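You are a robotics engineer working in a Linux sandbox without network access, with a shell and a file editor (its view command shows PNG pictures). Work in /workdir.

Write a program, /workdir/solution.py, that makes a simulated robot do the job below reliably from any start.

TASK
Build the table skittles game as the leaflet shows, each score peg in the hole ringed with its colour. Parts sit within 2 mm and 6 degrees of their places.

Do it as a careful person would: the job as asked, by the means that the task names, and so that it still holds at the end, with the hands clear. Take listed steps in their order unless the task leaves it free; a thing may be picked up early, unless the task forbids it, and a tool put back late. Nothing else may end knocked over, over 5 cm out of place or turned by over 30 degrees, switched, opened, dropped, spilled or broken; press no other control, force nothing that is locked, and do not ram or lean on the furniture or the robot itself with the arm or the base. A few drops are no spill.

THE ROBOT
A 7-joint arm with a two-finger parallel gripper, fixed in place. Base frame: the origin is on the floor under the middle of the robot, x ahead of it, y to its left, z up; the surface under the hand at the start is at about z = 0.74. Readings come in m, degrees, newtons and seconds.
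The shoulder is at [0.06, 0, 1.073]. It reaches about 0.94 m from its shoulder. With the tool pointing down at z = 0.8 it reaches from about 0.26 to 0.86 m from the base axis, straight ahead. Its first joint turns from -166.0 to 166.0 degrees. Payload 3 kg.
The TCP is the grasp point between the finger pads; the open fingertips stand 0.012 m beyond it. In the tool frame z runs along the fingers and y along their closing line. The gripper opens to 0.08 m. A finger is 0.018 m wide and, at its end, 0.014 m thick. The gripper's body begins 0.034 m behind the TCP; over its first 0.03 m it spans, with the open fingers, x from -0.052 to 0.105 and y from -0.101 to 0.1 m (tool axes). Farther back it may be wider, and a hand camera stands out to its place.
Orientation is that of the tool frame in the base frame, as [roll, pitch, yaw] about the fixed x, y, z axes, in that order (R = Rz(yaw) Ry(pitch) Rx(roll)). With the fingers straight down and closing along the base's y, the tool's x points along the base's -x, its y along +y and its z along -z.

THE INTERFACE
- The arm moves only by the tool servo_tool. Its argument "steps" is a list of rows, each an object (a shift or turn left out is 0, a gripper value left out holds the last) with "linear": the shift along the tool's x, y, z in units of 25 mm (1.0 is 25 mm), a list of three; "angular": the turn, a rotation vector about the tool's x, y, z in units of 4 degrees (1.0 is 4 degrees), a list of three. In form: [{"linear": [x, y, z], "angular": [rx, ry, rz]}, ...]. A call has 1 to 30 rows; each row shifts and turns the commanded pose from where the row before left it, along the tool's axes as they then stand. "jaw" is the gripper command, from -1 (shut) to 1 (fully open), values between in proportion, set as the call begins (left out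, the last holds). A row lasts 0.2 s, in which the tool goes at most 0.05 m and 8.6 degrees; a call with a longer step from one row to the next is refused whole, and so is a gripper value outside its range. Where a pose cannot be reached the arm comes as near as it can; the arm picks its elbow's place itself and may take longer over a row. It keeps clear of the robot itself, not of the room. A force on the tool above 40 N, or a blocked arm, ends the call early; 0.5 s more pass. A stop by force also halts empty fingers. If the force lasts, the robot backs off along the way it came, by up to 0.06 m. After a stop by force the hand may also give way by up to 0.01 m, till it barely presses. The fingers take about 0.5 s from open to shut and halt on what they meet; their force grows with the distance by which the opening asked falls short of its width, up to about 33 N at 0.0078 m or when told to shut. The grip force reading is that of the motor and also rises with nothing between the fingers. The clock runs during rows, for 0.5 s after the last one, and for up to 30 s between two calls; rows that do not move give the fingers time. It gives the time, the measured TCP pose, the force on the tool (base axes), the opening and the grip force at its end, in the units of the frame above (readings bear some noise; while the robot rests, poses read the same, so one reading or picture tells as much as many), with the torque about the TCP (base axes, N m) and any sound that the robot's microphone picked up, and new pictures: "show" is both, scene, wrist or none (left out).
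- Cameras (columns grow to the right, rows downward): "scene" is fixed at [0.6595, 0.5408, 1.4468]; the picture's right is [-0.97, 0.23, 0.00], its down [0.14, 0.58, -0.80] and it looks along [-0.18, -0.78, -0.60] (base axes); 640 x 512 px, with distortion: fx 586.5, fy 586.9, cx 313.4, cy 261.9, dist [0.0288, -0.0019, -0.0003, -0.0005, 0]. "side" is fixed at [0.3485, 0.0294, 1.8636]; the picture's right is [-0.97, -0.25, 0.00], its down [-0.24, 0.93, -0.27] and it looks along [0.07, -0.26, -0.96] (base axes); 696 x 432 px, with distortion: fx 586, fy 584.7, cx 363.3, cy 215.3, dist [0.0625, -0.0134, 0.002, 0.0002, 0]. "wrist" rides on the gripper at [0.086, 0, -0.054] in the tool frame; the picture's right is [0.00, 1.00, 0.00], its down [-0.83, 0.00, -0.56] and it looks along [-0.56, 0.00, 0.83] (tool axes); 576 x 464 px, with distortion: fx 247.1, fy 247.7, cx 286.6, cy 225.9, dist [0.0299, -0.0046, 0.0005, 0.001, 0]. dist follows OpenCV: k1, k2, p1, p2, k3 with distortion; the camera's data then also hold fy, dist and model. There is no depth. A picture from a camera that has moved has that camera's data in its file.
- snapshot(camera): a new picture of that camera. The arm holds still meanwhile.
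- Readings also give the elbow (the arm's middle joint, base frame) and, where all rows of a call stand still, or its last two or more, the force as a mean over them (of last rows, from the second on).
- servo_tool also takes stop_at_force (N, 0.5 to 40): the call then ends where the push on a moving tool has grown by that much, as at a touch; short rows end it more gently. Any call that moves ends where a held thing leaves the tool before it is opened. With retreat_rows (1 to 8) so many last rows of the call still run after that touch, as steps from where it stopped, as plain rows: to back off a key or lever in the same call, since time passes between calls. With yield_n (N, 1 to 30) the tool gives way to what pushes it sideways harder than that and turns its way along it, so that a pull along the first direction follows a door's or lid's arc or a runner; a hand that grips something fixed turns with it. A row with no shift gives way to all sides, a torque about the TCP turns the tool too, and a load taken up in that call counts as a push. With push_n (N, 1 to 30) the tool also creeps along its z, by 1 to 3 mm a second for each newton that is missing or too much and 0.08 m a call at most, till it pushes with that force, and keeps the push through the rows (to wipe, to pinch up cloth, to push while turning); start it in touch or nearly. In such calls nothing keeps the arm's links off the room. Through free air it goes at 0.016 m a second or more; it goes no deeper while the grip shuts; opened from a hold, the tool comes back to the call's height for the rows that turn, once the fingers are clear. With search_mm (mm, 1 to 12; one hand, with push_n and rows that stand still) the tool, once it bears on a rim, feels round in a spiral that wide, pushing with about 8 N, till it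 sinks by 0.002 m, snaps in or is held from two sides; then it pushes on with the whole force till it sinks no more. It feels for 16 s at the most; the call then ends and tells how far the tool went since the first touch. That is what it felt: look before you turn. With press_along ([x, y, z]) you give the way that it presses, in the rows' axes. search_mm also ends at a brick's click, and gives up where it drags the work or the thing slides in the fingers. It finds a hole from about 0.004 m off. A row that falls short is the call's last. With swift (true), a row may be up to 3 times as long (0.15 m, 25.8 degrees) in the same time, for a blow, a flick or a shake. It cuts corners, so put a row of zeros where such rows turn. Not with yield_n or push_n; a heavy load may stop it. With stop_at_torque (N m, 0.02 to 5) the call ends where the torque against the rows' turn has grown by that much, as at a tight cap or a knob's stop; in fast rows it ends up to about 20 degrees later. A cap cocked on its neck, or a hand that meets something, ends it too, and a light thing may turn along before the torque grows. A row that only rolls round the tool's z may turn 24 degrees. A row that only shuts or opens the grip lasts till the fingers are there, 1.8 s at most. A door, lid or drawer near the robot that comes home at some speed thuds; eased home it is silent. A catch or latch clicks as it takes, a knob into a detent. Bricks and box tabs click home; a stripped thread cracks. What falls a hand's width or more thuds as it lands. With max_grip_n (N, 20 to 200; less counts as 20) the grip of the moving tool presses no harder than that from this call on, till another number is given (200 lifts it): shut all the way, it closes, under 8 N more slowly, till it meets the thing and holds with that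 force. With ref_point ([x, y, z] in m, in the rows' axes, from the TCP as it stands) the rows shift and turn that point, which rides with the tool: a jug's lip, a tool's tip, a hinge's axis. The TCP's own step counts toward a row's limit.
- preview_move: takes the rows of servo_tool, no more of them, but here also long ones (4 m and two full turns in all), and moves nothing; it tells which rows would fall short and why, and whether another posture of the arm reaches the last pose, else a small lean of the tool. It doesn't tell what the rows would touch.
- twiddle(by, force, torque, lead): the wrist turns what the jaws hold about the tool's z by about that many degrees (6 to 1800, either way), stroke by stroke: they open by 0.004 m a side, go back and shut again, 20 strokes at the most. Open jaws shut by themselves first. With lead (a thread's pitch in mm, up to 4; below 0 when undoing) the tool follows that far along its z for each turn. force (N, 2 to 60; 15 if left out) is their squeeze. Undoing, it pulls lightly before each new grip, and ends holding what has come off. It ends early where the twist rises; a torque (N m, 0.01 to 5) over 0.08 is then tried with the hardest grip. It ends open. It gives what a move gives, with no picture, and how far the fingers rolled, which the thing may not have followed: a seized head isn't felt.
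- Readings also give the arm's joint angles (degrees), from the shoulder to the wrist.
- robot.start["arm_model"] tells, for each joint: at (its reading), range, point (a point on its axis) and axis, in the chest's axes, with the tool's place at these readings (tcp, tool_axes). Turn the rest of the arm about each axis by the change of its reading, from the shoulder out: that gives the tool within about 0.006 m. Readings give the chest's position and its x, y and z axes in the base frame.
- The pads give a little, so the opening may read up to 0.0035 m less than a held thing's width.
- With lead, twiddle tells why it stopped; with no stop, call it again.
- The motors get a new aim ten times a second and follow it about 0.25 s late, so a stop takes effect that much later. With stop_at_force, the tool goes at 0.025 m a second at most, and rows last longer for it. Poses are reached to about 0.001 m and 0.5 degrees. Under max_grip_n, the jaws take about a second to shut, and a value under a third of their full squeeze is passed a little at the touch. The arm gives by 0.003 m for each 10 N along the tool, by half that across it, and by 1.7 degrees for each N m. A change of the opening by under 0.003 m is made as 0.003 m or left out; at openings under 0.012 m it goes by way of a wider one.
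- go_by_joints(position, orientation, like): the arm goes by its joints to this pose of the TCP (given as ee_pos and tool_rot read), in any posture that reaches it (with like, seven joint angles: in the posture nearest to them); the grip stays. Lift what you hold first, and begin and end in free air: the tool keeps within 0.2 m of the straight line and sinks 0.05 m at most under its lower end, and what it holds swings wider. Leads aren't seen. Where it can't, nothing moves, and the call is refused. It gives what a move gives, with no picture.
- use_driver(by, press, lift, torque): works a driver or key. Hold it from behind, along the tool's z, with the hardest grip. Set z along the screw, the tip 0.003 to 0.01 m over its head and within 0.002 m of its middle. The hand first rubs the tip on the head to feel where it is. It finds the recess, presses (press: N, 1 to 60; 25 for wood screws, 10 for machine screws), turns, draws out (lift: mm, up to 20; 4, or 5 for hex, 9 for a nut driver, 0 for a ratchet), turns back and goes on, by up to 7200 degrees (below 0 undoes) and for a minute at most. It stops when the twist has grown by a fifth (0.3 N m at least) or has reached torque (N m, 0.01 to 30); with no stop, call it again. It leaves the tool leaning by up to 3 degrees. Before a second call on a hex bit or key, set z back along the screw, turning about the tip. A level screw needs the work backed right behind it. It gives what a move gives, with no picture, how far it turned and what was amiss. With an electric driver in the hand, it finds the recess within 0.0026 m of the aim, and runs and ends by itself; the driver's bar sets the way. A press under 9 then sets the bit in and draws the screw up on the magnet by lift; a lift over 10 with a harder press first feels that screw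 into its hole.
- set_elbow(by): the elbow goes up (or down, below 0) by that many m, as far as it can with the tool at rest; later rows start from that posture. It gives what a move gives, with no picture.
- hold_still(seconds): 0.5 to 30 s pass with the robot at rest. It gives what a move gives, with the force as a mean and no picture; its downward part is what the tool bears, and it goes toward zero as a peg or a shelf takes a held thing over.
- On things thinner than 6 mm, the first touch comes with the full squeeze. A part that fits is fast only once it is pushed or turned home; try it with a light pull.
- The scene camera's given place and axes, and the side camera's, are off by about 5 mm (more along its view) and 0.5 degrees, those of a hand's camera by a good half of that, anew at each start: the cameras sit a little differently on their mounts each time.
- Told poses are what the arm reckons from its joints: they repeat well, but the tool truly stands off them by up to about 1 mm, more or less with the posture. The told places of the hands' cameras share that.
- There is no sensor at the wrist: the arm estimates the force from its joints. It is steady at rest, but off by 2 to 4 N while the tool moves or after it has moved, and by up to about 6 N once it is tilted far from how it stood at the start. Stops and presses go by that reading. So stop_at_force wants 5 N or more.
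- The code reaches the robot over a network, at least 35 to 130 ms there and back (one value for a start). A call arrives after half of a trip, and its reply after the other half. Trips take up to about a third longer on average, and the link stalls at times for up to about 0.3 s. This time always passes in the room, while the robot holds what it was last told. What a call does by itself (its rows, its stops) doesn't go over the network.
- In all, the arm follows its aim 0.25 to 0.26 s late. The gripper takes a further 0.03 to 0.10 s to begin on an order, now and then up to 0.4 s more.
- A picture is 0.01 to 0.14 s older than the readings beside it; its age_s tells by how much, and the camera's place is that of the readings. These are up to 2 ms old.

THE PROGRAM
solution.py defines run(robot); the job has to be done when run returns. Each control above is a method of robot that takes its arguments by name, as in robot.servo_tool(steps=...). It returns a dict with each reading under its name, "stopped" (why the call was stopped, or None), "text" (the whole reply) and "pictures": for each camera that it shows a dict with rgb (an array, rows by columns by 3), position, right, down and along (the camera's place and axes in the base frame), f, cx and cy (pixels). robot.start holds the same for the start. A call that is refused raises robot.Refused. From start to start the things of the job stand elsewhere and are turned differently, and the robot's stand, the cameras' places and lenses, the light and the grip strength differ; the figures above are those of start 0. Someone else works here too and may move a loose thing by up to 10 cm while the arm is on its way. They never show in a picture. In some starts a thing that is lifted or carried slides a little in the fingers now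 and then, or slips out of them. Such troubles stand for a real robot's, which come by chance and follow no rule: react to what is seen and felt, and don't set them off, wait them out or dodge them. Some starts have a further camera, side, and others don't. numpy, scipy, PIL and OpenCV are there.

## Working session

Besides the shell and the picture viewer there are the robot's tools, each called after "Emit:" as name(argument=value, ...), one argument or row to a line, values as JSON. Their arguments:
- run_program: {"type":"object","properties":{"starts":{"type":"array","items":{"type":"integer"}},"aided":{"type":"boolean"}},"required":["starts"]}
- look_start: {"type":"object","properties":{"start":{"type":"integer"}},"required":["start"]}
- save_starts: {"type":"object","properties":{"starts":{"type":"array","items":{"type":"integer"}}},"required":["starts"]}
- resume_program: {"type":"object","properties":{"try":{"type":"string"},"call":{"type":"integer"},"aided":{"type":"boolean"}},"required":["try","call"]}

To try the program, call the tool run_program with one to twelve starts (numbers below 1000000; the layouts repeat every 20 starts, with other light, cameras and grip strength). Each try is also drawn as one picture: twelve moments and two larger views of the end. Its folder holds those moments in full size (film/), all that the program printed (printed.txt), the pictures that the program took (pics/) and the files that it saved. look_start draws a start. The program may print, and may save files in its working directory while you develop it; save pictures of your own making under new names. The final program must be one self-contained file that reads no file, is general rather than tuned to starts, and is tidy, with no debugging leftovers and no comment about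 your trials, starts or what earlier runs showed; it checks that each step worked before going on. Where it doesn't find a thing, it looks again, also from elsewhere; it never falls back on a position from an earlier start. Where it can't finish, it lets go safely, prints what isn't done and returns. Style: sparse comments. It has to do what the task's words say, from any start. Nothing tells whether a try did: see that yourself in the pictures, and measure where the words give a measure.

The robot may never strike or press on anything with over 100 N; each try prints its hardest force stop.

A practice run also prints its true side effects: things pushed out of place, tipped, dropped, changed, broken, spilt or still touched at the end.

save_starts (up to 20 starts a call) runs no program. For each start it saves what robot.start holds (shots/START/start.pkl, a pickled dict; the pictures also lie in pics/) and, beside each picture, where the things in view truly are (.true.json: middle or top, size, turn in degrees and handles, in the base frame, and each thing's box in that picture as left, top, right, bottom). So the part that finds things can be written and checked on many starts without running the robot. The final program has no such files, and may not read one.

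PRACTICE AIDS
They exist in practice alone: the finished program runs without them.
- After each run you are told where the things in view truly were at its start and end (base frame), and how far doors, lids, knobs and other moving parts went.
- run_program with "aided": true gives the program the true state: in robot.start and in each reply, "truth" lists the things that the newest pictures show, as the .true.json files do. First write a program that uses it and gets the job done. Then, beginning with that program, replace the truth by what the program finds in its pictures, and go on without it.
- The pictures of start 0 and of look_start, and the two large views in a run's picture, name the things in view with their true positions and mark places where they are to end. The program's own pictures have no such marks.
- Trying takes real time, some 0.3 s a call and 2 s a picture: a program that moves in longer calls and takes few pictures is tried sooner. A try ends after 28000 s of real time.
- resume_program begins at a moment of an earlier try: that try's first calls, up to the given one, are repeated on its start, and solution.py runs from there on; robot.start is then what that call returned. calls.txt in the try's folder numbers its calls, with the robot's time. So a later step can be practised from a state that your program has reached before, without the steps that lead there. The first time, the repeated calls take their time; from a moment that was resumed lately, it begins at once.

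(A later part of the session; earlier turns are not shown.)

```bash
cd /workdir/dev/src; sed -n 215,240p b_shapes.py; echo ------; sed -n 1,16p c_view.py; echo -----; cat d_parts.py
```

```text
    """The height of what things rest on at these places."""
    on_board = over(apply(inv(board), points), BOARD.low, BOARD.high)
    return np.where(on_board, BOARD_TOP, over(points, *MAT) * MAT_TOP)


def resting(shape, x, y, level, turn):
    """The pose of a shape turned so, with its middle over x, y and its lowest point at level."""
    T = turn @ pose(-shape.middle)
    return shift(x, y, level - apply(T, shape.skin)[:, 2].min()) @ T


def hand_boxes(width):
    """The hand as boxes in the tool frame: six for the fingers, then body, camera and wrist."""
    w = width / 2
    finger = [((-9.2, w, -7.5), (9.2, w + 14.3, 11.5)), ((-10, w + 3, -15), (10, w + 21, -5)),
              ((-10.7, w + 9, -34), (10.7, w + 26.5, -13))]
    mirrored = [((a[0], -b[1], a[2]), (b[0], -a[1], b[2])) for a, b in finger]
    return np.array(finger + mirrored + [
        ((-19, -102, -110), (19, 102, -34)), ((-53, -16, -81), (-19, 16, -44)),
        ((80, -14, -82), (98, 14, -49)), ((19, -14, -98), (108, 14, -62)),
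        ((-45, -45, -260), (45, 45, -105))], float)

------

# ---------------------------------------------------------------- pictures

# Light, hue and warmth of each material as against the mat, from shade to full light.
COLOURS = {
    "mat": [(-1.5, 0.01, 0.02), (0.3, 0, -0.01)],
    "table": [(-0.3, 0.1, 0.33), (0.3, 0.08, 0.22), (0.55, 0.062, 0.14), (1, 0.052, 0.11)],
    "paper": [(0.3, 0.01, 0.07), (1, 0.01, 0.06)],
    "board": [(-0.4, -0.04, 0.46), (0.45, -0.03, 0.3), (0.65, -0.015, 0.22), (1, -0.01, 0.19)],
    "beech": [(-0.5, 0.01, 0.66), (0.4, -0.01, 0.46), (0.8, -0.01, 0.32)],
    "post": [(-2.4, 0.3, 0.84), (-1.1, 0.17, 0.77), (-0.1, 0.15, 0.53), (0.15, 0.15, 0.48)],
    "rail": [(-0.95, 0.2, 0.97), (-0.45, 0.16, 0.92), (0.2, 0.1, 0.71), (0.65, 0.06, 0.56)],
    "ivory": [(-0.7, 0.025, 0.48), (-0.4, 0.015, 0.39), (0.3, 0.01, 0.31), (0.6, 0.01, 0.2), (1, 0.015, 0.15)],
    "king": [(-1.7, 0.8, 1.52), (-0.8, 0.62, 1.45), (-0.2, 0.56, 1.17), (0.25, 0.46, 0.88)],
    "red": [(-2.1, 1, 1.15), (-1.6, 1.3, 1.5), (-1.2, 1.32, 1.75), (-0.7, 1.24, 1.59), (0.2, 0.72, 0.78)],
    "blue": [(-2.1, 0.5, -0.65), (-1.6, 0.43, -1), (-1.1, 0.2, -1.15), (-0.35, 0.17, -1.12), (0.25, 0.11, -0.82)],
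-----

# ---------------------------------------------------------------- finding the parts

class Part:
    def __init__(self, name, T):
        self.name, self.pose = name, T
        _, self.shape, self.tint, self.rests = KINDS[name]
        self.met = self.quality = 0.0  # the share of its edges that a fit found; that times its colour's cover
        self.seat = None  # the number of its seat, once it is there
        self.inspected = False  # whether it has been seen from close by where it now is
        self.doubts = 0  # how often a picture from above has not shown it there
        self.failed = []  # tool poses from which it could not be taken

    @property
    def middle(self):
        return apply(self.pose, self.shape.middle)

    @property
    def skin(self):
        return apply(self.pose, self.shape.skin)

    @property
    def tilt(self):
        """How far it is tipped from standing as it does in the game."""
        return min(angle((self.pose @ S)[:3, 2], Z) for S in self.shape.symmetries[:4])

    @property
    def is_tricky(self):
        """Whether pictures from afar tell too little to take it by."""
        return self.name == "post" or self.tilt > 0.5 or self.quality < 0.45

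    def gap(self, other):
        return cKDTree(self.skin).query(other.skin)[0].min()

    def apart(self, T):
        """How far its surface would move on going to the pose T."""
        points = self.shape.middle * [[0], [2]] if self.shape.round else self.shape.hulls[0]
        return min(norm(apply(T @ S, points) - apply(self.pose, points), axis=1).max()
                   for S in self.shape.symmetries[:4])

    def overlaps(self, other):
        core = (self.shape.skin - self.shape.middle) * 0.8 + self.shape.middle
        inside = other.shape.depth(apply(inv(other.pose) @ self.pose, core)) > 0
        return inside.mean() > 0.1 or norm(self.middle - other.middle) < 8

    def masks(self, views, others):
        return [v.clear_of(self.middle, [(p.shape, p.pose) for p in others if p is not self])
                for v in views]

    def cover(self, view, mask):
        """How much of the part's place shows its colour, and how much of that place is in view."""
        core = self.shape.skin[::3]
        core = core - unit((core - self.shape.middle) * [1, 1, 0.5]) * 2
        uv = view.pixels(apply(self.pose, core))
        seen = view.at(mask, uv) > 0
        return view.at(view.likeness(self.tint), uv)[seen].sum() / 255 / max(seen.sum(), 1), seen.mean()

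    def covers(self, views, others):
        """The cover in each view that has most of the part's place in sight."""
        return [cover for cover, seen in map(self.cover, views, self.masks(views, others)) if seen > 0.6]

    def is_there(self, views, others):
        """Whether the views show the part at its pose."""
        found = Part(self.name, self.pose)
        found.refit(views, (2, 2, 1, 2, 2, 2), (4, 3, 2, 1.5), [p for p in others if p is not self])
        NOTE.append("%s(%.1f q%.2f m%.2f)" % (self.name[:2], self.apart(found.pose), found.quality, found.met))  # DEV
        return found.met > 0.2 and self.apart(found.pose) < 4

    def best_views(self, views, count):
        """Near views that show the part from differing sides."""
        views = [v for v in views if (v.at(v.free, v.pixels(self.skin[::7])) > 0).mean() > 0.6]
        worth = np.array([1 / norm(v.eye - self.middle) for v in views])
        rays = np.array([unit(v.eye - self.middle) for v in views])
        chosen = []
        for _ in range(min(count, len(views))):
            k = worth.argmax()
            chosen.append(views[k])
            worth *= 0.5 + 0.5 * ramp(norm(rays - rays[k], axis=1), 0, 0.6)
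            worth[k] = 0
        return chosen

    def refit(self, views, sigma, reaches, others=(), axes=None):
        """Fits the pose to the views; sigma is the prior spread along and about the axes."""
        T, masks = self.pose, self.masks(views, others)
        axes = pose(self.middle) if axes is None else axes
        free, back = np.flatnonzero(sigma), inv(axes) @ T

        def moved(x):
            return axes @ motion(np.bincount(free, x, 6)) @ back

        x, met, count = fit(self.shape, views, lambda x, v: v.inverse @ moved(x),
                            np.array(sigma)[free], reaches, masks, self.tint)
        self.pose = moved(x)
        cover = np.array([self.cover(v, m)[0] for v, m in zip(views, masks)])
        self.quality = (met * cover) @ count / max(count.sum(), 40)
        self.met = met @ count / max(count.sum(), 1)
        return self.quality

    def converge(self, views, others, board):
        """Fits a roughly known pose, starting afresh from poses nearby while the fit is poor."""
        views, first, middle = self.best_views(views, 5), self.pose, self.middle
        yaw = 4 if self.tint == "rail" else 30
        starts = [about(middle, spin(Z, turn)) @ first for turn in (0, yaw, -yaw)]
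        if self.tint == "rail":
            starts += [first @ about(self.shape.middle, spin(X, roll)) for roll in (25, -25)]
        for step in (bearing(t) * 7 for t in range(0, 360, 60)):
            starts.append(pose(step + Z * (ground(middle + step, board) - ground(middle, board))) @ first)
        best = -1, first
        for k, self.pose in enumerate(starts):
            self.refit(views, (5, 5, 2.5, 4, 4, 5), (5, 3, 2), others)
            best = max(best, (self.quality, self.pose), key=lambda b: b[0])
            if best[0] > 0.55 or (k == 2 and best[0] < 0.12):
                break
        self.quality, self.pose = best

    def refine(self, views, others):
        if self.name == "post":
            self.find_grooves(views, others)
        self.refit(views, (3, 3, 2, 4, 4, 4), (3, 2, 1.5), others)
        self.settle()

    def settle(self, slack=2.0):
        """Puts the part exactly into the resting pose that it is near, if there is one."""
        if self.shape.round:
            facing = spin(Z, heading(self.pose[:3, 2]) + 90)
            self.pose = pose(self.pose[:3, 3]) @ facing @ spin(X, self.tilt)
            turn = facing @ spin(X, min(self.rests, key=lambda t: abs(t - self.tilt)))
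        else:
            up = max(np.vstack([self.pose[:3, :3].T, -self.pose[:3, :3].T]), key=lambda a: a[2])
            turn = swing(up, Z) @ pose((0, 0, 0), self.pose[:3, :3])
        T = resting(self.shape, *self.middle[:2], 0, turn)
        lift = self.middle[2] - apply(T, self.shape.middle)[2]
        if self.apart(shift(z=lift) @ T) < slack:
            level = min((0, MAT_TOP, BOARD_TOP), key=lambda z: abs(z - lift))
            self.pose = shift(z=level if abs(level - lift) < slack else lift) @ T

    def find_grooves(self, views, others=()):
        """Turns a post's pose to put its grooves where they show."""
        contrast, weight = np.zeros((2, len(GROOVE_PROBES)))
        for view, mask in zip(views, self.masks(views, others)):
            light = np.log(view.rgb[..., :2].mean(-1) + 0.03)
            for k, (points, normal) in enumerate(GROOVE_PROBES):
                points = apply(self.pose, points)
                facing = unit(view.eye - points[0, 0]) @ self.pose[:3, :3] @ normal
                uv = view.pixels(points)
                if facing > 0.25 and view.at(mask, uv).all():
                    *mouth, left, right = view.at(light, uv).mean(1)
                    w = (facing * 250 / norm(view.eye - self.middle)) ** 2
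                    contrast[k] += w * min(max(min(left, right) - min(mouth), max(mouth) - max(left, right)), 0.5)
                    weight[k] += w
        sign = (contrast - 0.2 * weight) / np.maximum(weight, 0.6)
        scores = [sign @ [POST.depth(apply(inv(T), points[0, 0] - normal)) < 0
                          for points, normal in GROOVE_PROBES] for T in POST_TURNS]
        self.pose = self.pose @ POST_TURNS[np.argmax(scores)]
        self.sure, self.scores = np.diff(np.sort(scores))[-1], scores  # DEV


POST_TURNS = [about(POST.middle, spin(X, flip) @ spin(Z, yaw))
              for flip in (0, 180) for yaw in (0, 90, 180, 270)]


def groove_probes():
    """Places on a post where a groove may open, as lines across its mouth and beside it, with their normal."""
    patches = [([(11, 0, z) for z in (3, 5, 7)], X), ([(11, 0, z) for z in (41, 43, 45)], X),
               ([(11, 0, z) for z in (18, 24, 30)], X),
               ([(x, 0, 48) for x in (7.5, 8, 8.5)], Z), ([(x, 0, 0) for x in (7.5, 8, 8.5)], -Z)]
    return [(apply(T, np.array(line) + Y * np.array([0, -1.5, 1.5, -3, 3, -7.6, 7.6])[:, None, None]), T[:3, :3] @ normal)
            for T in POST_TURNS[:4] for line, normal in patches]


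GROOVE_PROBES = groove_probes()


def spot_leaflet(views):
    """The pose of the leaflet's sheet from its lower edge, or None if it is not near the mat."""
    total, weight = 0, 0
    x, y = np.meshgrid(np.arange(-450, 450, 3.0), np.arange(128, 420, 3.0))
    for view in views:
        uv = view.pixels(np.stack([x, y, np.full_like(x, 3)], -1))
        total = total + view.at(view.likeness("paper") * view.free, uv) / 255
        weight = weight + view.at(view.free, uv)
    paper = np.float32(total / np.maximum(weight, 1))
    grid = np.stack([*np.meshgrid(*[np.arange(-240, 241, 3.0)] * 2), np.zeros((161, 161))], -1)
    best = 0.15, None
    for yaw in range(-30, 31):
        u, v, _ = np.moveaxis(apply(spin(Z, -yaw), grid), -1, 0)
        inside = (abs(u) < LEAFLET[1][0]) & (v > 0) & (v < 15)
        beside = (abs(u) < LEAFLET[1][0] + 25) & (abs(v) < 15) & ~inside
        score = cv2.filter2D(paper, -1, np.float32(inside / inside.sum() - beside / beside.sum()),
                             borderType=cv2.BORDER_CONSTANT)
        k = np.unravel_index(score.argmax(), score.shape)
        if score[k] > best[0]:
            best = score[k], shift(x[k], y[k]) @ spin(Z, yaw) @ LEAFLET_LEAN
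    spot_leaflet.score = best[0]  # DEV
    return best[1]


def evidence(views, points):
    """For each material, how well all views agree on it at each height over a grid of points."""
    total = np.zeros((len(LAYERS), *points.shape[:2], 8), np.float32)
    for view in views:
        planes = [view.likeness(tint) * view.free for tint in TINTS] + [view.free * 255]
        planes = np.dstack(planes[:4]), np.dstack(planes[4:])
        for k, z in enumerate(LAYERS):
            layer = np.float32(points + Z * z)
            uv = view.pixels(layer)
            nearness = 1 / (((layer - np.float32(view.eye)) ** 2).sum(-1, keepdims=True) / 9e4 + 0.5)
            for half, image in enumerate(planes):
                total[k, ..., 4 * half:4 * half + 4] += sample(image, uv, cv2.BORDER_CONSTANT) * nearness
    share = ramp(total[..., :7] / (total[..., 7:] + 10), 0.3, 0.85) * ramp(total[..., 7:], 100, 300)
    return {tint: np.ascontiguousarray(share[..., k]) for k, tint in enumerate(TINTS)}


GRID, LAYER = 3.0, 4.5
LAYERS = np.arange(LAYER / 2, 104, LAYER)


def likely_poses(shape, tilt, points, level, volume):
    """Where a shape resting at this tilt best fills the evidence, with none of it beside."""
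    length = np.ptp(shape.skin, axis=0).max()
    half = int(length / 2 / GRID + 4)
    ticks = np.arange(-half, half + 1) * GRID
    grid = np.stack(np.meshgrid(LAYERS[:16], ticks, ticks, indexing="ij")[::-1], -1)
    areas = []
    for base in np.unique(level):
        layers = volume[int(base / LAYER):]
        filled = np.nonzero((level == base) & (layers.max(0) > 0.3))
        if len(filled[0]):
            areas.append((base, layers, tuple(slice(max(v.min() - half, 0), v.max() + half + 1) for v in filled)))
    best, yaws = np.zeros((2, *level.shape), np.float32)
    span = (360 if tilt else 1) if shape.round else 90 if shape is POST and not tilt else 180
    for yaw in np.arange(0, span, 4 if length > 100 else 15):
        depth = shape.depth(apply(inv(resting(shape, 0, 0, 0, spin(Z, yaw) @ spin(X, tilt))), grid))
        inside = depth > 0.5
        beside = (depth < -3.5) & (depth > -9) & inside.any((1, 2))[:, None, None]
        kernel = np.float32(inside / inside.sum() - beside / beside.sum())
        for base, layers, box in areas:
            score = sum(cv2.filter2D(layer[box], -1, k, borderType=cv2.BORDER_CONSTANT)
                        for layer, k in zip(layers, kernel) if k.any()) * (level[box] == base)
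            yaws[box][score > best[box]] = yaw
            best[box] = np.maximum(best[box], score)
    peaks = sorted(zip(*np.nonzero((best == ndimage.maximum_filter(best, 7)) & (best > 0.15))),
                   key=lambda p: -best[p])
    return [resting(shape, *points[p][:2], level[p], spin(Z, yaws[p]) @ spin(X, tilt)) for p in peaks]


def detect(views, wanted, low, high, bench, known):
    """Finds up to the wanted number of each kind between low and high, apart from those known."""
    x, y = np.meshgrid(np.arange(low[0], high[0], GRID), np.arange(low[1], high[1], GRID))
    points = np.stack([x, y, np.zeros_like(x)], -1)
    volumes, level = evidence(views, points), ground(points, bench.board)
    room = np.all([box_distance(points, *box) > 3 for box in SIDE_BOARDS], axis=0)
    if bench.leaflet is not None:
        room &= box_distance(apply(inv(bench.leaflet), points), (-215, -5, -20), (215, 400, 400)) > 0
    found = list(known)
    for name, count in wanted.items():
        _, shape, tint, rests = KINDS[name]
        choice = []
        for tilt in rests:
            parts = [Part(name, T) for T in likely_poses(shape, tilt, points, level, volumes[tint] * room)]
            choice += [p for p in parts if not any(map(p.overlaps, found))][:count + 3]
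        for part in choice:
            part.converge(views, found, bench.board)
        for part in sorted(choice, key=lambda p: -p.quality):
            if count and part.quality > 0.15 and not any(map(part.overlaps, found)):
                found.append(part)
                count -= 1
        detect.log = getattr(detect, "log", [])[-200:] + choice  # DEV
    for part in found[len(known):]:
        part.refine(part.best_views(views, 7), found)
    return found[len(known):]
```

```bash
cd /workdir/dev/src; cat e_arm.py; cat z_run.py
```

```text
# ---------------------------------------------------------------- the arm

DOWN = np.diag([-1.0, 1, -1, 1])


def hand_pose(place, yaw, lean=(0, 0, 0)):
    """The tool pointing down with its camera looking along the heading yaw, then leant over."""
    return motion(np.r_[place, lean]) @ spin(Z, yaw) @ DOWN


def lean_and_yaw(T):
    lean = swing(-Z, T[:3, 2])
    return twist(lean)[3:], heading(-(inv(lean) @ T)[:3, 0])


class Chain:
    """The arm's kinematics in the base frame, for many postures at once."""

    def __init__(self, start):
        model = start["arm_model"]
        chest = pose(np.array(start["chest position"]) * 1000, np.array(start["chest axes"]).T)
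        self.zero = np.array(model["at"])
        self.low, self.high = np.array(model["range"], float).T + [[5, 5, 5, 23, 5, 6, 14], [-5] * 6 + [-14]]
        self.points = apply(chest, np.array(model["point"]) * 1000)
        self.axes = unit(np.array(model["axis"]) @ chest[:3, :3].T)
        self.tool = chest @ pose(np.array(model["tcp"]) * 1000, np.array(model["tool_axes"]).T)
        self.cross = np.array([np.cross(np.eye(3), a) for a in self.axes])
        self.shoulder = self.points[0]

    def forward(self, q):
        """Tool axes, tool place, and each joint's axis and point."""
        R, p = np.tile(np.eye(3), (len(q), 1, 1)), np.zeros((len(q), 3))
        axes, points = [], []
        for t, a, o, K in zip(np.radians(q - self.zero).T, self.axes, self.points, self.cross):
            axes.append(R @ a)
            points.append(R @ o + p)
            t = t[:, None, None]
            R = R @ (np.eye(3) + np.sin(t) * K + (1 - np.cos(t)) * (K @ K))
            p = points[-1] - R @ o
        return R @ self.tool[:3, :3], R @ self.tool[:3, 3] + p, np.stack(axes, 1), np.stack(points, 1)

    def natural(self, T):
        turn = heading(T[:3, 3] - 200 * T[:3, 2] - self.shoulder)
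        middle = (self.low[6] + self.high[6]) / 2
        return np.array([turn, 25, 0, 110, 0, 45, middle + wrap(turn - lean_and_yaw(T)[1] - middle)])

    def solve(self, poses):
        """Postures for these poses with the elbow up, and whether they reach them."""
        q = np.array([self.natural(T) for T in poses])
        for i in range(24):
            q = np.clip(q, self.low, self.high)
            R, p, axes, points = self.forward(q)
            error = np.c_[(poses[:, :3, 3] - p) / 400,
                          Rotation.from_matrix(poses[:, :3, :3] @ R.transpose(0, 2, 1)).as_rotvec()]
            J = np.concatenate([np.cross(axes, p[:, None] - points) / 400, axes], 2)
            J[:, 2] = 0
            solver = J @ inv(J.transpose(0, 2, 1) @ J + np.eye(6) * 2e-4)
            dq = np.degrees(solver @ error[..., None])[..., 0]
            q = q + dq / np.maximum(abs(dq).max(1, keepdims=True) / 20, 1)
        return q, (norm(error[:, :3], axis=1) < 1 / 400) & (norm(error[:, 3:], axis=1) < 0.006)


class Arm:
    """Moves the tool to poses in the bench frame and takes pictures."""

    def __init__(self, robot):
        self.robot, self.chain = robot, Chain(robot.start)
        self.frame = np.eye(4)
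        self.read(robot.start)
        self.aim = self.reached
        self.mount = inv(self.reached) @ told_camera(robot.start["pictures"]["wrist"])
        self.lighting = None

    def read(self, reply):
        self.reply, self.seen = reply, None
        self.calls = getattr(self, "calls", -1) + 1  # DEV
        turn = Rotation.from_euler("xyz", reply["tool_rot"], degrees=True)
        self.reached = pose(np.array(reply["ee_pos"]) * 1000, turn.as_matrix())
        self.joints = np.array(reply["joint angles"])
        self.width = reply["width"] * 1000

    @property
    def tool(self):
        return inv(self.frame) @ self.reached

    @property
    def goal(self):
        return inv(self.frame) @ self.aim

    @property  # DEV
    def force(self):  # DEV
        return np.array(self.reply.get("mean force", self.reply["wrist_force"])) @ self.frame[:3, :3]  # DEV
  # DEV
    @property
    def shoulder(self):
        return apply(inv(self.frame), self.chain.shoulder)

    def solve(self, poses):
        return self.chain.solve(self.frame @ np.array(poses))

    def follow(self, path, opening=None, look=False, rest=1, **options):
        """Runs through the poses, one row each. Returns why the arm stopped early, if it did."""
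        path = [self.frame @ T for T in path]
        path += [path[-1] if path else self.aim] * rest
        if opening is not None:
            options["jaw"] = float(np.clip(opening / 40 - 1, -1, 1))
        while path:
            leg, path = [self.aim] + path[:30], path[30:]
            steps = [twist(inv(A) @ B) for A, B in zip(leg, leg[1:])]
            rows = [{"linear": (s[:3] / 25).tolist(), "angular": (s[3:] / 4).tolist()} for s in steps]
            self.read(self.robot.servo_tool(steps=rows, show="wrist" if look and not path else "none", **options))
            self.aim, stopped = leg[-1], self.reply["stopped"]
            if stopped: NOTE.append("[%s]" % stopped[:60] if "force" not in stopped[:60] else "")  # DEV
            if stopped or "push_n" in options:
                self.aim = self.reached
                if "row's line" in (stopped or ""):
                    way = [blend(A, B, s) for A, B in zip(leg, leg[1:]) for s in np.linspace(0, 1, 21)]
                    self.aim = min(way, key=lambda T: norm(twist(inv(T) @ self.reached)))
                return stopped
        return None

    def pressing(self, force):
        """The options that make a call press straight down."""
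        return {"push_n": force, "press_along": (-self.tool[2, :3]).tolist()}

    def line(self, A, B, step=40.0, yaw_turn=None):
        """Poses from A to B, at most step apart."""
        (lean_a, yaw_a), (lean_b, yaw_b) = lean_and_yaw(A), lean_and_yaw(B)
        turn = wrap(yaw_b - yaw_a) if yaw_turn is None else yaw_turn
        count = int(max(norm(B[:3, 3] - A[:3, 3]) / step, (abs(turn) + norm(lean_b - lean_a)) / 8)) + 1
        return [hand_pose(A[:3, 3] + (B[:3, 3] - A[:3, 3]) * s, yaw_a + turn * s,
                          lean_a + (lean_b - lean_a) * s) for s in np.arange(1, count + 1) / count]

    def move(self, T, step=40.0, **options):
        return self.follow(self.line(self.goal, T, step), **options)

    def crossing(self, T, clear):
        """The lowest clear way across to above T, turning and leaning in the order that suits the wrist."""
        def way(height, turn, upright):
            first, last = (shift(z=max(height - P[2, 3], 0)) @ P for P in (self.goal, T))
            A, B = (hand_pose(P[:3, 3], lean_and_yaw(P)[1]) if u else P for P, u in zip((first, last), upright))
            nearest = min(340, *(norm((P[:3, 3] - self.shoulder)[:2]) for P in (A, B)))
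            across = self.line(A, B, 35, turn)
            for P in across:
                out = (P[:3, 3] - self.shoulder) * [1, 1, 0]
                P[:3, 3] += unit(out) * max(nearest - norm(out), 0)
            return [first] + self.line(first, A) * upright[0] + across + self.line(B, last) * upright[1]

        def roughness(manner):
            q, reached = self.solve(way(160, *manner))
            return (abs(np.diff(q, axis=0, prepend=[self.joints])).max(1) ** 2).sum() + 300 * (~reached).sum()

        turn = (lean_and_yaw(T)[1] - lean_and_yaw(self.goal)[1]) % 360
        uprights = itertools.product(*(range(1 + (P[2, 2] > -0.95)) for P in (self.goal, T)))
        manner = min(itertools.product((turn, turn - 360), uprights), key=roughness)
        for height in range(100, 400, 10):
            path = way(height, *manner)
            if clear(path):
                break
        return path

    def travel(self, T, clear, opening=None, look=False, above=0):
        """Goes up, across and down to T, or stays at least this far above T if above is given."""
        T = shift(z=above) @ T
        path = self.crossing(T, clear)
        stopped = None
        if path[0][2, 3] > self.goal[2, 3] + 1:
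            stopped = self.move(path[0], 25, rest=0)
        stopped = stopped or self.follow(path[1:], opening, rest=0)
        posture = self.solve([path[-1]])[0][0]
        if not stopped and (above or not self.near(path[-1]) or abs(self.joints - posture).max() > 22):
            self.take_posture(posture)
        if above:
            T = next((P for P in (shift(z=h) @ T for h in range(0, 300, 5)) if clear([P])), path[-1])
        stopped = stopped or self.move(T, 30, look=look, rest=2)
        if stopped or not self.near(T, 3):
            print("   TRAVEL", stopped, twist(inv(T) @ self.tool), self.joints, posture)  # DEV
            raise Trouble(stopped or "the arm did not get where it was sent")

    def take_posture(self, joints):
        """Brings the elbow back up and the tool exactly to its aim; both wander as rows add up."""
        turn = Rotation.from_matrix(self.aim[:3, :3]).as_euler("xyz", degrees=True)
        before, miss = self.joints, twist(inv(self.aim) @ self.reached)  # DEV
        try:
            self.read(self.robot.go_by_joints(position=(self.aim[:3, 3] / 1000).tolist(),
                                              orientation=turn.tolist(), like=joints.tolist()))
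            if self.reply["stopped"]:
                self.aim = self.reached
                raise Trouble(self.reply["stopped"])
        except self.robot.Refused:
            print("   REFUSED", __import__("sys").exc_info()[1])  # DEV
            self.read(self.robot.set_elbow(by=0.2))
        if abs(before - joints).max() > 70 or abs(miss).max() > 4: print("   posture", miss.round(), before.round(), joints.round(), self.joints.round())  # DEV

    def near(self, T, slack=1):
        miss = twist(inv(T) @ self.tool) / slack
        return norm(miss[:3]) < 2.5 and norm(miss[3:]) < 1.5

    def view(self):
        """The hand camera's picture from the present pose."""
        if "wrist" not in self.reply["pictures"]:
            self.follow([], look=True)
        if self.seen is None:
            log_view(self)  # DEV
            self.seen = View(self.reply["pictures"]["wrist"], self.tool @ self.mount, self.tool, self.width, self.lighting)
        return self.seen

    def sight(self, target, yaw, tilt, distance):
        """The tool pose from which the camera looks at target along this heading and tilt."""
        along = bearing(yaw) * np.sin(np.radians(tilt)) - Z * np.cos(np.radians(tilt))
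        down = np.cross(along, bearing(yaw + 90))
        return frame_of(target - along * distance, along, down) @ inv(self.mount)

    def outward(self, place):
        return heading(place - self.shoulder)



def run(robot):
    job = Job(robot)
    try:
        job.get_bearings()
        job.build()
    except (Trouble, robot.Refused) as trouble:
        print(f"Stopped: {trouble}.")
    left = [job.bench.seats[k].name for k in job.open_seats()]
    print("Not in place: " + ", ".join(left) if left else "The game is built." if job.bench.seats else "Nothing is built.")
    print("-" * 1100, "time", job.arm.reply["time"], left)  # DEV
```

```bash
cd /workdir/dev/src; cat f_plan.py
```

```text
# ---------------------------------------------------------------- planning

# A grip is the tool's pose in the part's frame. A stance is where the tool takes or leaves a part.
Grip = namedtuple("Grip", "pose width pitch cost")
Stance = namedtuple("Stance", "cost part_pose tool opening")
Move = namedtuple("Move", "cost part grip start targets seat")


def hand_gap(points, opening):
    """How far points, given in the tool frame, are from the hand."""
    boxes = hand_boxes(opening)
    x, y, z = abs(points[:, 0]), abs(points[:, 1]), points[:, 2]
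    groups = ((x < 21) & (y < opening / 2 + 37) & (z > -44) & (z < 22), boxes[:6]), \
             ((x < 118) & (y < 112) & (z < -24), boxes[6:])
    return min(box_distance(points[near, None], b[:, 0], b[:, 1]).min(initial=10) for near, b in groups)


def hand_points(opening):
    return np.vstack([box_edges(low, high, 30) for low, high in hand_boxes(opening)])


def hand_corners(opening):
    return np.vstack([corners(*box) for box in hand_boxes(opening)])


def is_aloft(points):
    return (points[..., 2] - over(points, *MAT) * MAT_TOP).min(-1) > 0.6


def with_shadow(points):
    """The points and what lies below them, which a hand coming straight down cannot reach."""
    points = np.vstack([points] + [points[k::2] - Z * d for k, d in enumerate((9, 20))])
    return points[points[:, 2] > 0]


def list_grips(name):
    """The ways to hold a kind of part. At pitch 0 the hand is straight above it as it stands."""
    shape = KINDS[name].shape
    pitches = (0, 12, 25, 35, 45, 55, 65, 78, 90, 112, 124, 135)
    # Each way gives a point, the closing line, the width, the approach at pitch 0, the side to
    # which the hand tips, how far the pads may sit toward that side, and a cost.
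    if name.endswith("rail"):
        along = [(0, 0), (25, 1.5), (shape.high[0] - 35, 2), (shape.high[0] - 16, 2.5)]
        ways = [((x, 0, z), Y, 8, -Z, X, [0], cost + abs(z - 21) / 7) for x, cost in along for z in (21, 15)]
        ways += [((x, y, 14), Z, 28, -Y, X, [0], cost + y / 2) for x, cost in along for y in (8.7, 10.5, 11.8, 13)]
    elif name == "post":
        ways = [((0, 0, z), np.cross(side, Z), 22, -Z, side, (0, 3, 5.5), abs(z - 36) / 8)
                for z in (36, 44, 26, 12) for side in (X, Y, -X, -Y)]
    else:
        head = 0.905 * shape.height - 1.9
        places = {TOP: [(45, 10, 0), (50, 10, 1.5), (41, 10, 1.5), (20.6, 34, 5)],
                  PEG: [(46, 12, 0), (52.5, 12, 1), (32, 12, 3)]}
        places = places.get(shape, [(head, 15, 0), (0.33 * shape.height, 20, 4)])
        ways = [((0, 0, z), X, width, -Z, Y, (0, 3, 5.5, 8, 9.5), cost) for z, width, cost in places]
    grips = []
    for (point, closing, width, down, side, offsets, cost), pitch in itertools.product(ways, pitches):
        approach = down * np.cos(np.radians(pitch)) - side * np.sin(np.radians(pitch))
        for offset, sign in itertools.product(offsets if pitch > 30 else [0], (1, -1)):
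            G = frame_of(point + side * offset, approach, closing * sign)
            known = any(np.allclose(G, grip.pose) for grip in grips if grip.pitch == 0)
            if not known and hand_gap(apply(inv(G), shape.skin), width + 6) > 2.4:
                grips.append(Grip(G, width, pitch, cost + offset / 3))
    # A short part that lies along a wall can still be taken end to end.
    if not name.endswith("rail"):
        grips += [Grip(spin(Z, turn) @ frame_of((rise, 0, shape.height / 2), -X, Z * sign), shape.height, 180, 12)
                  for turn in range(0, 1 if shape.round else 360, 15) for rise in (4, 8) for sign in (1, -1)]
    return grips


GRIPS = {name: list_grips(name) for name in KINDS}


def next_rests(part):
    """Ways to set a part down, with their costs: nearer to standing, or else as it lies now."""
    if part.name.endswith("rail"):
        on_end, flat, on_edge = [spin(Y, 90)], [spin(X, 90)], [np.eye(4)]
        return [[(10, on_edge)], [(10, on_end), (22, flat)], [(22, on_edge)]][abs(part.pose[2, :3]).argmax()]
    lying = [spin(X, part.rests[1]) @ spin(Z, t) for t in ((0,) if part.shape.round else (0, 90, 180, 270))]
    if part.shape in (PEG, TOP):
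        return [(22, lying)]
    return [(10 if part.tilt > 30 else 22, [np.eye(4)]), (10 if part.tilt > 130 else 28, lying)]


class Bench:
    """What stands where."""

    def __init__(self):
        self.board, self.leaflet, self.seats, self.parts = np.eye(4), None, [], []

    def leaflet_box(self):
        if self.leaflet is None:
            return shift(-50, 150) @ LEAFLET_LEAN, np.array([-300, 0, 0]), np.array([300, 150, 305])
        return self.leaflet, np.subtract(LEAFLET[0], 8), np.add(LEAFLET[1], 8)

    def fixtures(self):
        return [(np.eye(4), *box) for box in (HOLDER, *RACK, *SIDE_BOARDS, CLOTH)] + [
            (self.board, BOARD.low, BOARD.high), self.leaflet_box()]

    def loose(self):
        return [part for part in self.parts if part.seat is None]

    def missing(self):
        """How many parts of each kind have no known place."""
        return Counter({name: kind.count for name, kind in KINDS.items()}) - Counter(p.name for p in self.parts)

    def seat_pose(self, seat):
        return self.board @ self.seats[seat].pose

    def move_board(self, T):
        self.board = T
        for part in self.parts:
            if part.seat is not None:
                part.pose = self.seat_pose(part.seat)

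    def on_board(self, part):
        return over(apply(inv(self.board), part.skin), BOARD.low, BOARD.high).any()

    def air_is_clear(self, poses, held=None, hold=None):
        """Whether the hand, with what it holds, passes over all parts and by the leaflet."""
        points = hand_points(80)
        if held:
            points = np.vstack([points, apply(hold, held.shape.skin[::5])])
        points = np.vstack([apply(T, points) for T in poses])
        top = max([75] + [p.skin[:, 2].max() for p in self.parts if p is not held])
        T, low, high = self.leaflet_box()
        return points[:, 2].min() > top + 14 and box_distance(apply(inv(T), points), low, high).min() > 8


class Planner:
    """Finds how to move one part with the others where they are. The hand comes and goes straight down and up."""

    def __init__(self, arm, bench, part):
        self.arm, self.bench, self.part = arm, bench, part
        self.boxes = [(inv(T), low, high) for T, low, high in bench.fixtures()]
        others = [p for p in bench.parts if p is not part]
        self.things = np.vstack([with_shadow(p.skin) for p in others] + [
            apply(T, box_edges(low, high, 4)) for T, low, high in bench.fixtures()])
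        self.points = np.vstack([self.things, box_edges(MAT[0], np.subtract(MAT[1], Z * 1.5), 4)])
        self.nearby = self.points[norm(self.points - part.middle, axis=1) < np.ptp(part.shape.skin, axis=0).max()]
        self.tree = cKDTree(self.things)
        self.loose = np.vstack([np.zeros((0, 3))] + [with_shadow(p.skin) for p in others if p.seat is None])

    def is_covered(self, T):
        """Whether another loose part lies in or over the part at this pose."""
        return (self.part.shape.depth(apply(inv(T), self.loose)) > 1.5).any()

    def reach_costs(self, tools, width):
        """How awkward each tool pose is for the arm; infinite if out of reach or in the table."""
        costs = np.full(len(tools), np.inf)
        lean = np.degrees(np.arccos(np.clip(-tools[:, 2, 2], -1, 1)))
        keep = np.flatnonzero((lean < 62) & (abs(tools[:, 2, 1]) < 0.37))
        points = hand_corners(width + 6) @ tools[keep, :3, :3].transpose(0, 2, 1) + tools[keep, None, :3, 3]
        keep = keep[is_aloft(points)]
        if not len(keep):
            return costs
        raised, chain = tools[keep], self.arm.chain
        raised[:, 2, 3] = np.maximum(raised[:, 2, 3] + 50, 160)
        q, reached = self.arm.solve(np.vstack([tools[keep], raised]))
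        strain = (ramp(np.maximum(chain.low - q, q - chain.high), -15, 0) ** 2).sum(1) * 1.5
        strain += 3 * ramp(abs(q[:, 4]), 60, 110) + 2 * ramp(-q[:, 5], -25, -5)
        strain = np.where(reached, strain, np.inf).reshape(2, -1).sum(0)
        _, _, axes, joints = chain.forward(q[:len(keep)])
        forearm = np.stack([joints[:, 5] + (joints[:, 3] - joints[:, 5]) * along + axes[:, 5] * aside
                            for along in (0, 0.25) for aside in (-70, 0, 70)], 1)
        forearm = apply(inv(self.arm.frame), forearm)
        room = np.minimum(self.tree.query(forearm, distance_upper_bound=100)[0], forearm[..., 2] - MAT_TOP)
        room = np.minimum(room, box_distance(apply(self.boxes[-1][0], forearm), *self.boxes[-1][1:])).min(1)
        costs[keep] = np.where(room > 62, strain + 4 * ramp(-room, -90, -62) + 1.5 * (lean[keep] / 30) ** 2, np.inf)
        return costs

    def stance(self, cost, part_pose, tool, width):
        """The stance with the opening that leaves the fingers most room, or None if there is too little."""
        points = self.points[(abs(self.points[:, :2] - tool[:2, 3]) < 230).all(1)]
        points = apply(inv(tool), np.vstack([points, with_shadow(apply(part_pose, self.part.shape.skin))]))
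        best = 1.5, None
        for margin in (7, 4.5, 3):
            opening = width + 2 * margin
            hand = apply(tool, hand_corners(opening))
            if margin > best[0] and opening <= 80 and is_aloft(hand):
                gaps = [box_distance(apply(T, hand), low, high).min() for T, low, high in self.boxes]
                gaps[-2] += 1
                best = max(best, (min(hand_gap(points, opening), margin, *gaps), opening), key=lambda b: b[0])
        gap, opening = best
        return opening and Stance(cost + 12 / (gap - 0.8) - 1.9, part_pose, tool, opening)

    def stances(self, options, bound):
        """Yields the stances for (cost, part pose, tool pose, width) options while they may be under bound()."""
        costs, _, tools, widths = zip(*options)
        costs = self.reach_costs(np.array(tools), min(widths)) + costs
        for k in np.argsort(costs):
            if costs[k] >= bound():
                return
            stance = self.stance(costs[k], *options[k][1:])
            if stance and stance.cost < bound():
                yield k, stance

    def leave(self, hold, width, targets):
        """The best stance for leaving the part, held so, at one of the (cost, pose) targets."""
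        options = [(cost, T @ S, T @ S @ inv(hold), width) for cost, T in targets for S in self.part.shape.symmetries]
        best = Stance(np.inf, None, None, None)
        for _, best in self.stances(options, lambda: best.cost):
            pass
        return best

    def skews(self, tool, width):
        """Tool poses near this one from which the closing fingers swing the part square, with costs and widths."""
        for yaw in (-45, -30, -15, 0, 15, 30, 45):
            turn = about(tool[:3, 3], spin(Z, yaw))
            if not yaw or not (self.part.shape.depth(apply(inv(turn @ self.part.pose), self.nearby)) > 1).any():
                for roll in range(-27, 28, 9):
                    skewed = turn @ about(tool[:3, 3], spin(unit(np.cross(tool[:3, 1], Z)), roll)) @ tool
                    off = np.radians(np.hypot(yaw, roll))
                    yield off * 15, skewed, width / np.cos(off) + 20 * np.tan(off)

    def transfer(self, targets, pitch, askew=False):
        """The cheapest move of the part to one of the targets with a grip up to this pitch, or None."""
        part, best, ends = self.part, Move(np.inf, None, None, None, None, None), {}
        targets = [(cost, T) for cost, T in targets if not self.is_covered(T)]
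        if not targets or self.is_covered(part.pose):
            return None
        ways, options = [], []
        for (n, grip), S in itertools.product(enumerate(GRIPS[part.name]), part.shape.symmetries):
            square = part.pose @ S @ grip.pose
            if grip.pitch > pitch or square[2, 2] > -0.45 or abs(square[2, 1]) > (0.75 if askew else 0.22):
                continue
            for cost, tool, width in self.skews(square, grip.width) if askew else [(0, square, grip.width)]:
                tried = sum(norm(tool[:3, :3] - F[:3, :3]) < 0.6 for F in part.failed)
                ways.append(n)
                options.append((grip.cost + cost + 8 * tried, part.pose @ S, tool, width))
        if not options:
            return None
        least = min(cost for cost, _ in targets)
        for k, start in self.stances(options, lambda: best.cost - least - 1):
            n = ways[k]
            grip = GRIPS[part.name][n]
            if n not in ends:
                ends[n] = self.leave(inv(grip.pose), grip.width, targets)
            if start.cost + ends[n].cost < best.cost:
                best = Move(start.cost + ends[n].cost, part, grip, start, targets, None)
                self.end = ends[n]  # DEV
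        return best if best.part else None

    def drag(self):
        """A move that slides the part toward more room under the tips of the shut fingers, or None."""
        part, skin = self.part, self.part.skin
        boxes = [box for box in self.boxes + [(np.eye(4), *MAT)] if box[2][2] > skin[:, 2].min() + 2]
        others = [(inv(p.pose), p.shape) for p in self.bench.parts if p is not part]

        def room(way):
            return min([40] + [box_distance(apply(T, skin + way), low, high).min() for T, low, high in boxes] +
                       [-shape.depth(apply(T, skin + way)).max() for T, shape in others])

        def cost(way):
            far = norm((part.middle + way - self.arm.shoulder)[:2])
            return norm(way) / 8 + abs(far - 540) / 20 - room(way) + np.random.uniform(0, 8)

        top = skin[norm(skin - part.middle - Z * 40, axis=1).argmin()]
        top = np.r_[top[:2], skin[norm((skin - top)[:, :2], axis=1) < 12, 2].max()]
        tips = corners((-9.2, -14.3, 11.5), (9.2, 14.3, 11.5))
        along = heading(max(part.pose[:2, :3].T * np.ptp(part.shape.skin, axis=0)[:, None], key=norm))
        tools = [hand_pose(top, along + yaw, bearing(self.arm.outward(top) - 90) * lean)
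                 for lean in (0, 20, 35) for yaw in (0, 90, 180, 270)]
        tools = np.array(tools) @ shift(z=-11.5)
        tools[:, 2, 3] += [top[2] - apply(T, tips)[:, 2].min() for T in tools]
        for way in sorted((bearing(t) * s for t in range(0, 360, 20) for s in (25, 45, 70)), key=cost):
            steps = [way * share for share in (0, 0.25, 0.5, 0.75, 1)]
            if not over(skin + way, *WORKPLACE).all() or min(map(room, steps)) < min(room(0), 2) - 1.5:
                continue
            costs = self.reach_costs(tools, -6) + self.reach_costs(pose(way) @ tools, -6)
            for k in np.argsort(costs)[:np.isfinite(costs).sum()]:
                stances = [self.stance(0, pose(d) @ part.pose, pose(d + Z * 3) @ tools[k], -6) for d in steps]
                if all(stances):
                    return Move(0, part, None, stances[0], [(0, pose(way) @ part.pose)], None)
        return None

    def regrip_cost(self, T):
        """How hard it is to take the part up again from the pose T and bring it nearer to standing."""
        tilt = Part(self.part.name, T).tilt
        low, high = (0, 0) if tilt < 10 else (0, 25) if tilt < 60 else (35, 45)
        options = [(grip.cost, T @ S, T @ S @ grip.pose, grip.width) for grip in GRIPS[self.part.name]
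                   if low <= grip.pitch <= high for S in self.part.shape.symmetries[::1 + self.part.shape.round]]
        return next(self.stances(options, lambda: 25), (0, Stance(25, None, None, None)))[1].cost

    def bare_spot(self):
        """A nearby place on the mat with nothing around it."""
        x, y = np.meshgrid(np.arange(-350, 351, 20), np.arange(-135, 76, 15))
        places = np.c_[x.ravel(), y.ravel(), np.full(x.size, MAT_TOP)]
        places = places[~over(apply(inv(self.bench.board), places), BOARD.low, BOARD.high)]
        room = np.minimum(self.tree.query(places)[0], 60)
        return places[np.argmax(room - norm(places - self.arm.tool[:3, 3], axis=1) / 25)]

    def free_places(self, turns):
        """Roomy places within easy reach to set the part down turned so, as (cost, pose)."""
        shape, low = self.part.shape, np.array([-600, -260])
        free = np.ones((600, 300), np.uint8)
        cells = ((self.things[self.things[:, 2] < 130, :2] - low) / 2).astype(int)
        free[tuple(np.clip(cells, 0, (599, 299)).T)] = 0
        room = ndimage.distance_transform_edt(free) * 2
        x, y = np.meshgrid(np.arange(-460, 461, 20), np.arange(-170, 131, 15))
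        places = np.c_[x.ravel(), y.ravel(), np.zeros(x.size)]
        places = places[~over(apply(inv(self.bench.board), places), BOARD.low, BOARD.high)]
        effort = abs(norm((places - self.arm.shoulder)[:, :2], axis=1) - 540) / 60
        effort += norm(places - self.part.middle, axis=1) / 250 + 3 * ramp(-places[:, 1], 110, 170)
        targets = []
        for turn in turns:
            plain = shape.round and turn[2, 2] > 0.99
            for yaw in range(0, 1 if plain else 180 if self.part.name.endswith("rail") else 360, 30):
                T = resting(shape, 0, 0, 0, spin(Z, yaw) @ turn)
                skin = apply(T, shape.skin[::7])
                cells = ((places[:, None, :2] + skin[:, :2] - low) / 2).astype(int)
                gap = room[tuple(np.clip(cells, 0, (599, 299)).transpose(2, 0, 1))].min(1)
                footing = places[:, None] + (skin + unit(skin * [1, 1, 0]) * 8)
                on_mat = over(footing, *MAT)
                costs = effort + 150 / np.maximum(gap - 8, 1) + 1.5 * ~on_mat[:, 0]
                costs[(gap < 14) | (on_mat.any(1) != on_mat.all(1)) | (footing[..., 1].min(1) < -205)] = np.inf
                for _ in range(12 if plain else 5 // len(turns) + 1):
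                    k = costs.argmin()
                    if costs[k] < 30:
                        target = pose(places[k] + Z * MAT_TOP * on_mat[k, 0]) @ T
                        targets.append((costs[k] + self.regrip_cost(target), target))
                    costs[norm(places - places[k], axis=1) < 70] = np.inf
        return targets


def best_move(arm, bench, parts, seat):
    """The cheapest move of one of these parts, to the seat if it fits there or else to a free place."""
    ways = []
    for part in parts:
        planner = Planner(arm, bench, part)
        ways += [(extra + 30 * askew, planner, turns, None, 180, askew)
                 for extra, turns in next_rests(part) for askew in (False, True)]
        if part.name == seat.name:
            steep = 8 if part.shape in (PEG, TOP) else 25
            ways += [(extra, planner, None, seat, pitch, False) for extra, pitch in ((0, 0), (4, 25), (steep, 90))]
        if part.shape is PEG and part.tilt > 30:
            # A peg cannot stand on the mat, but it can in the top's hole while it is taken anew.
            ways.append((10, planner, None, Seat(part.name, shift(*TOP_HOLE, 17), 10), 90, False))
    best, least = None, np.inf
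    for extra, planner, turns, goal, pitch, askew in sorted(ways, key=lambda way: way[0]):
        if extra >= least:
            break
        targets = [(0, bench.board @ goal.pose)] if goal else planner.free_places(turns)
        move = planner.transfer(targets, pitch, askew)
        if move and extra + move.cost < least:
            best, least = move._replace(seat=goal), extra + move.cost
            best_move.end = planner.end  # DEV
    return best
```

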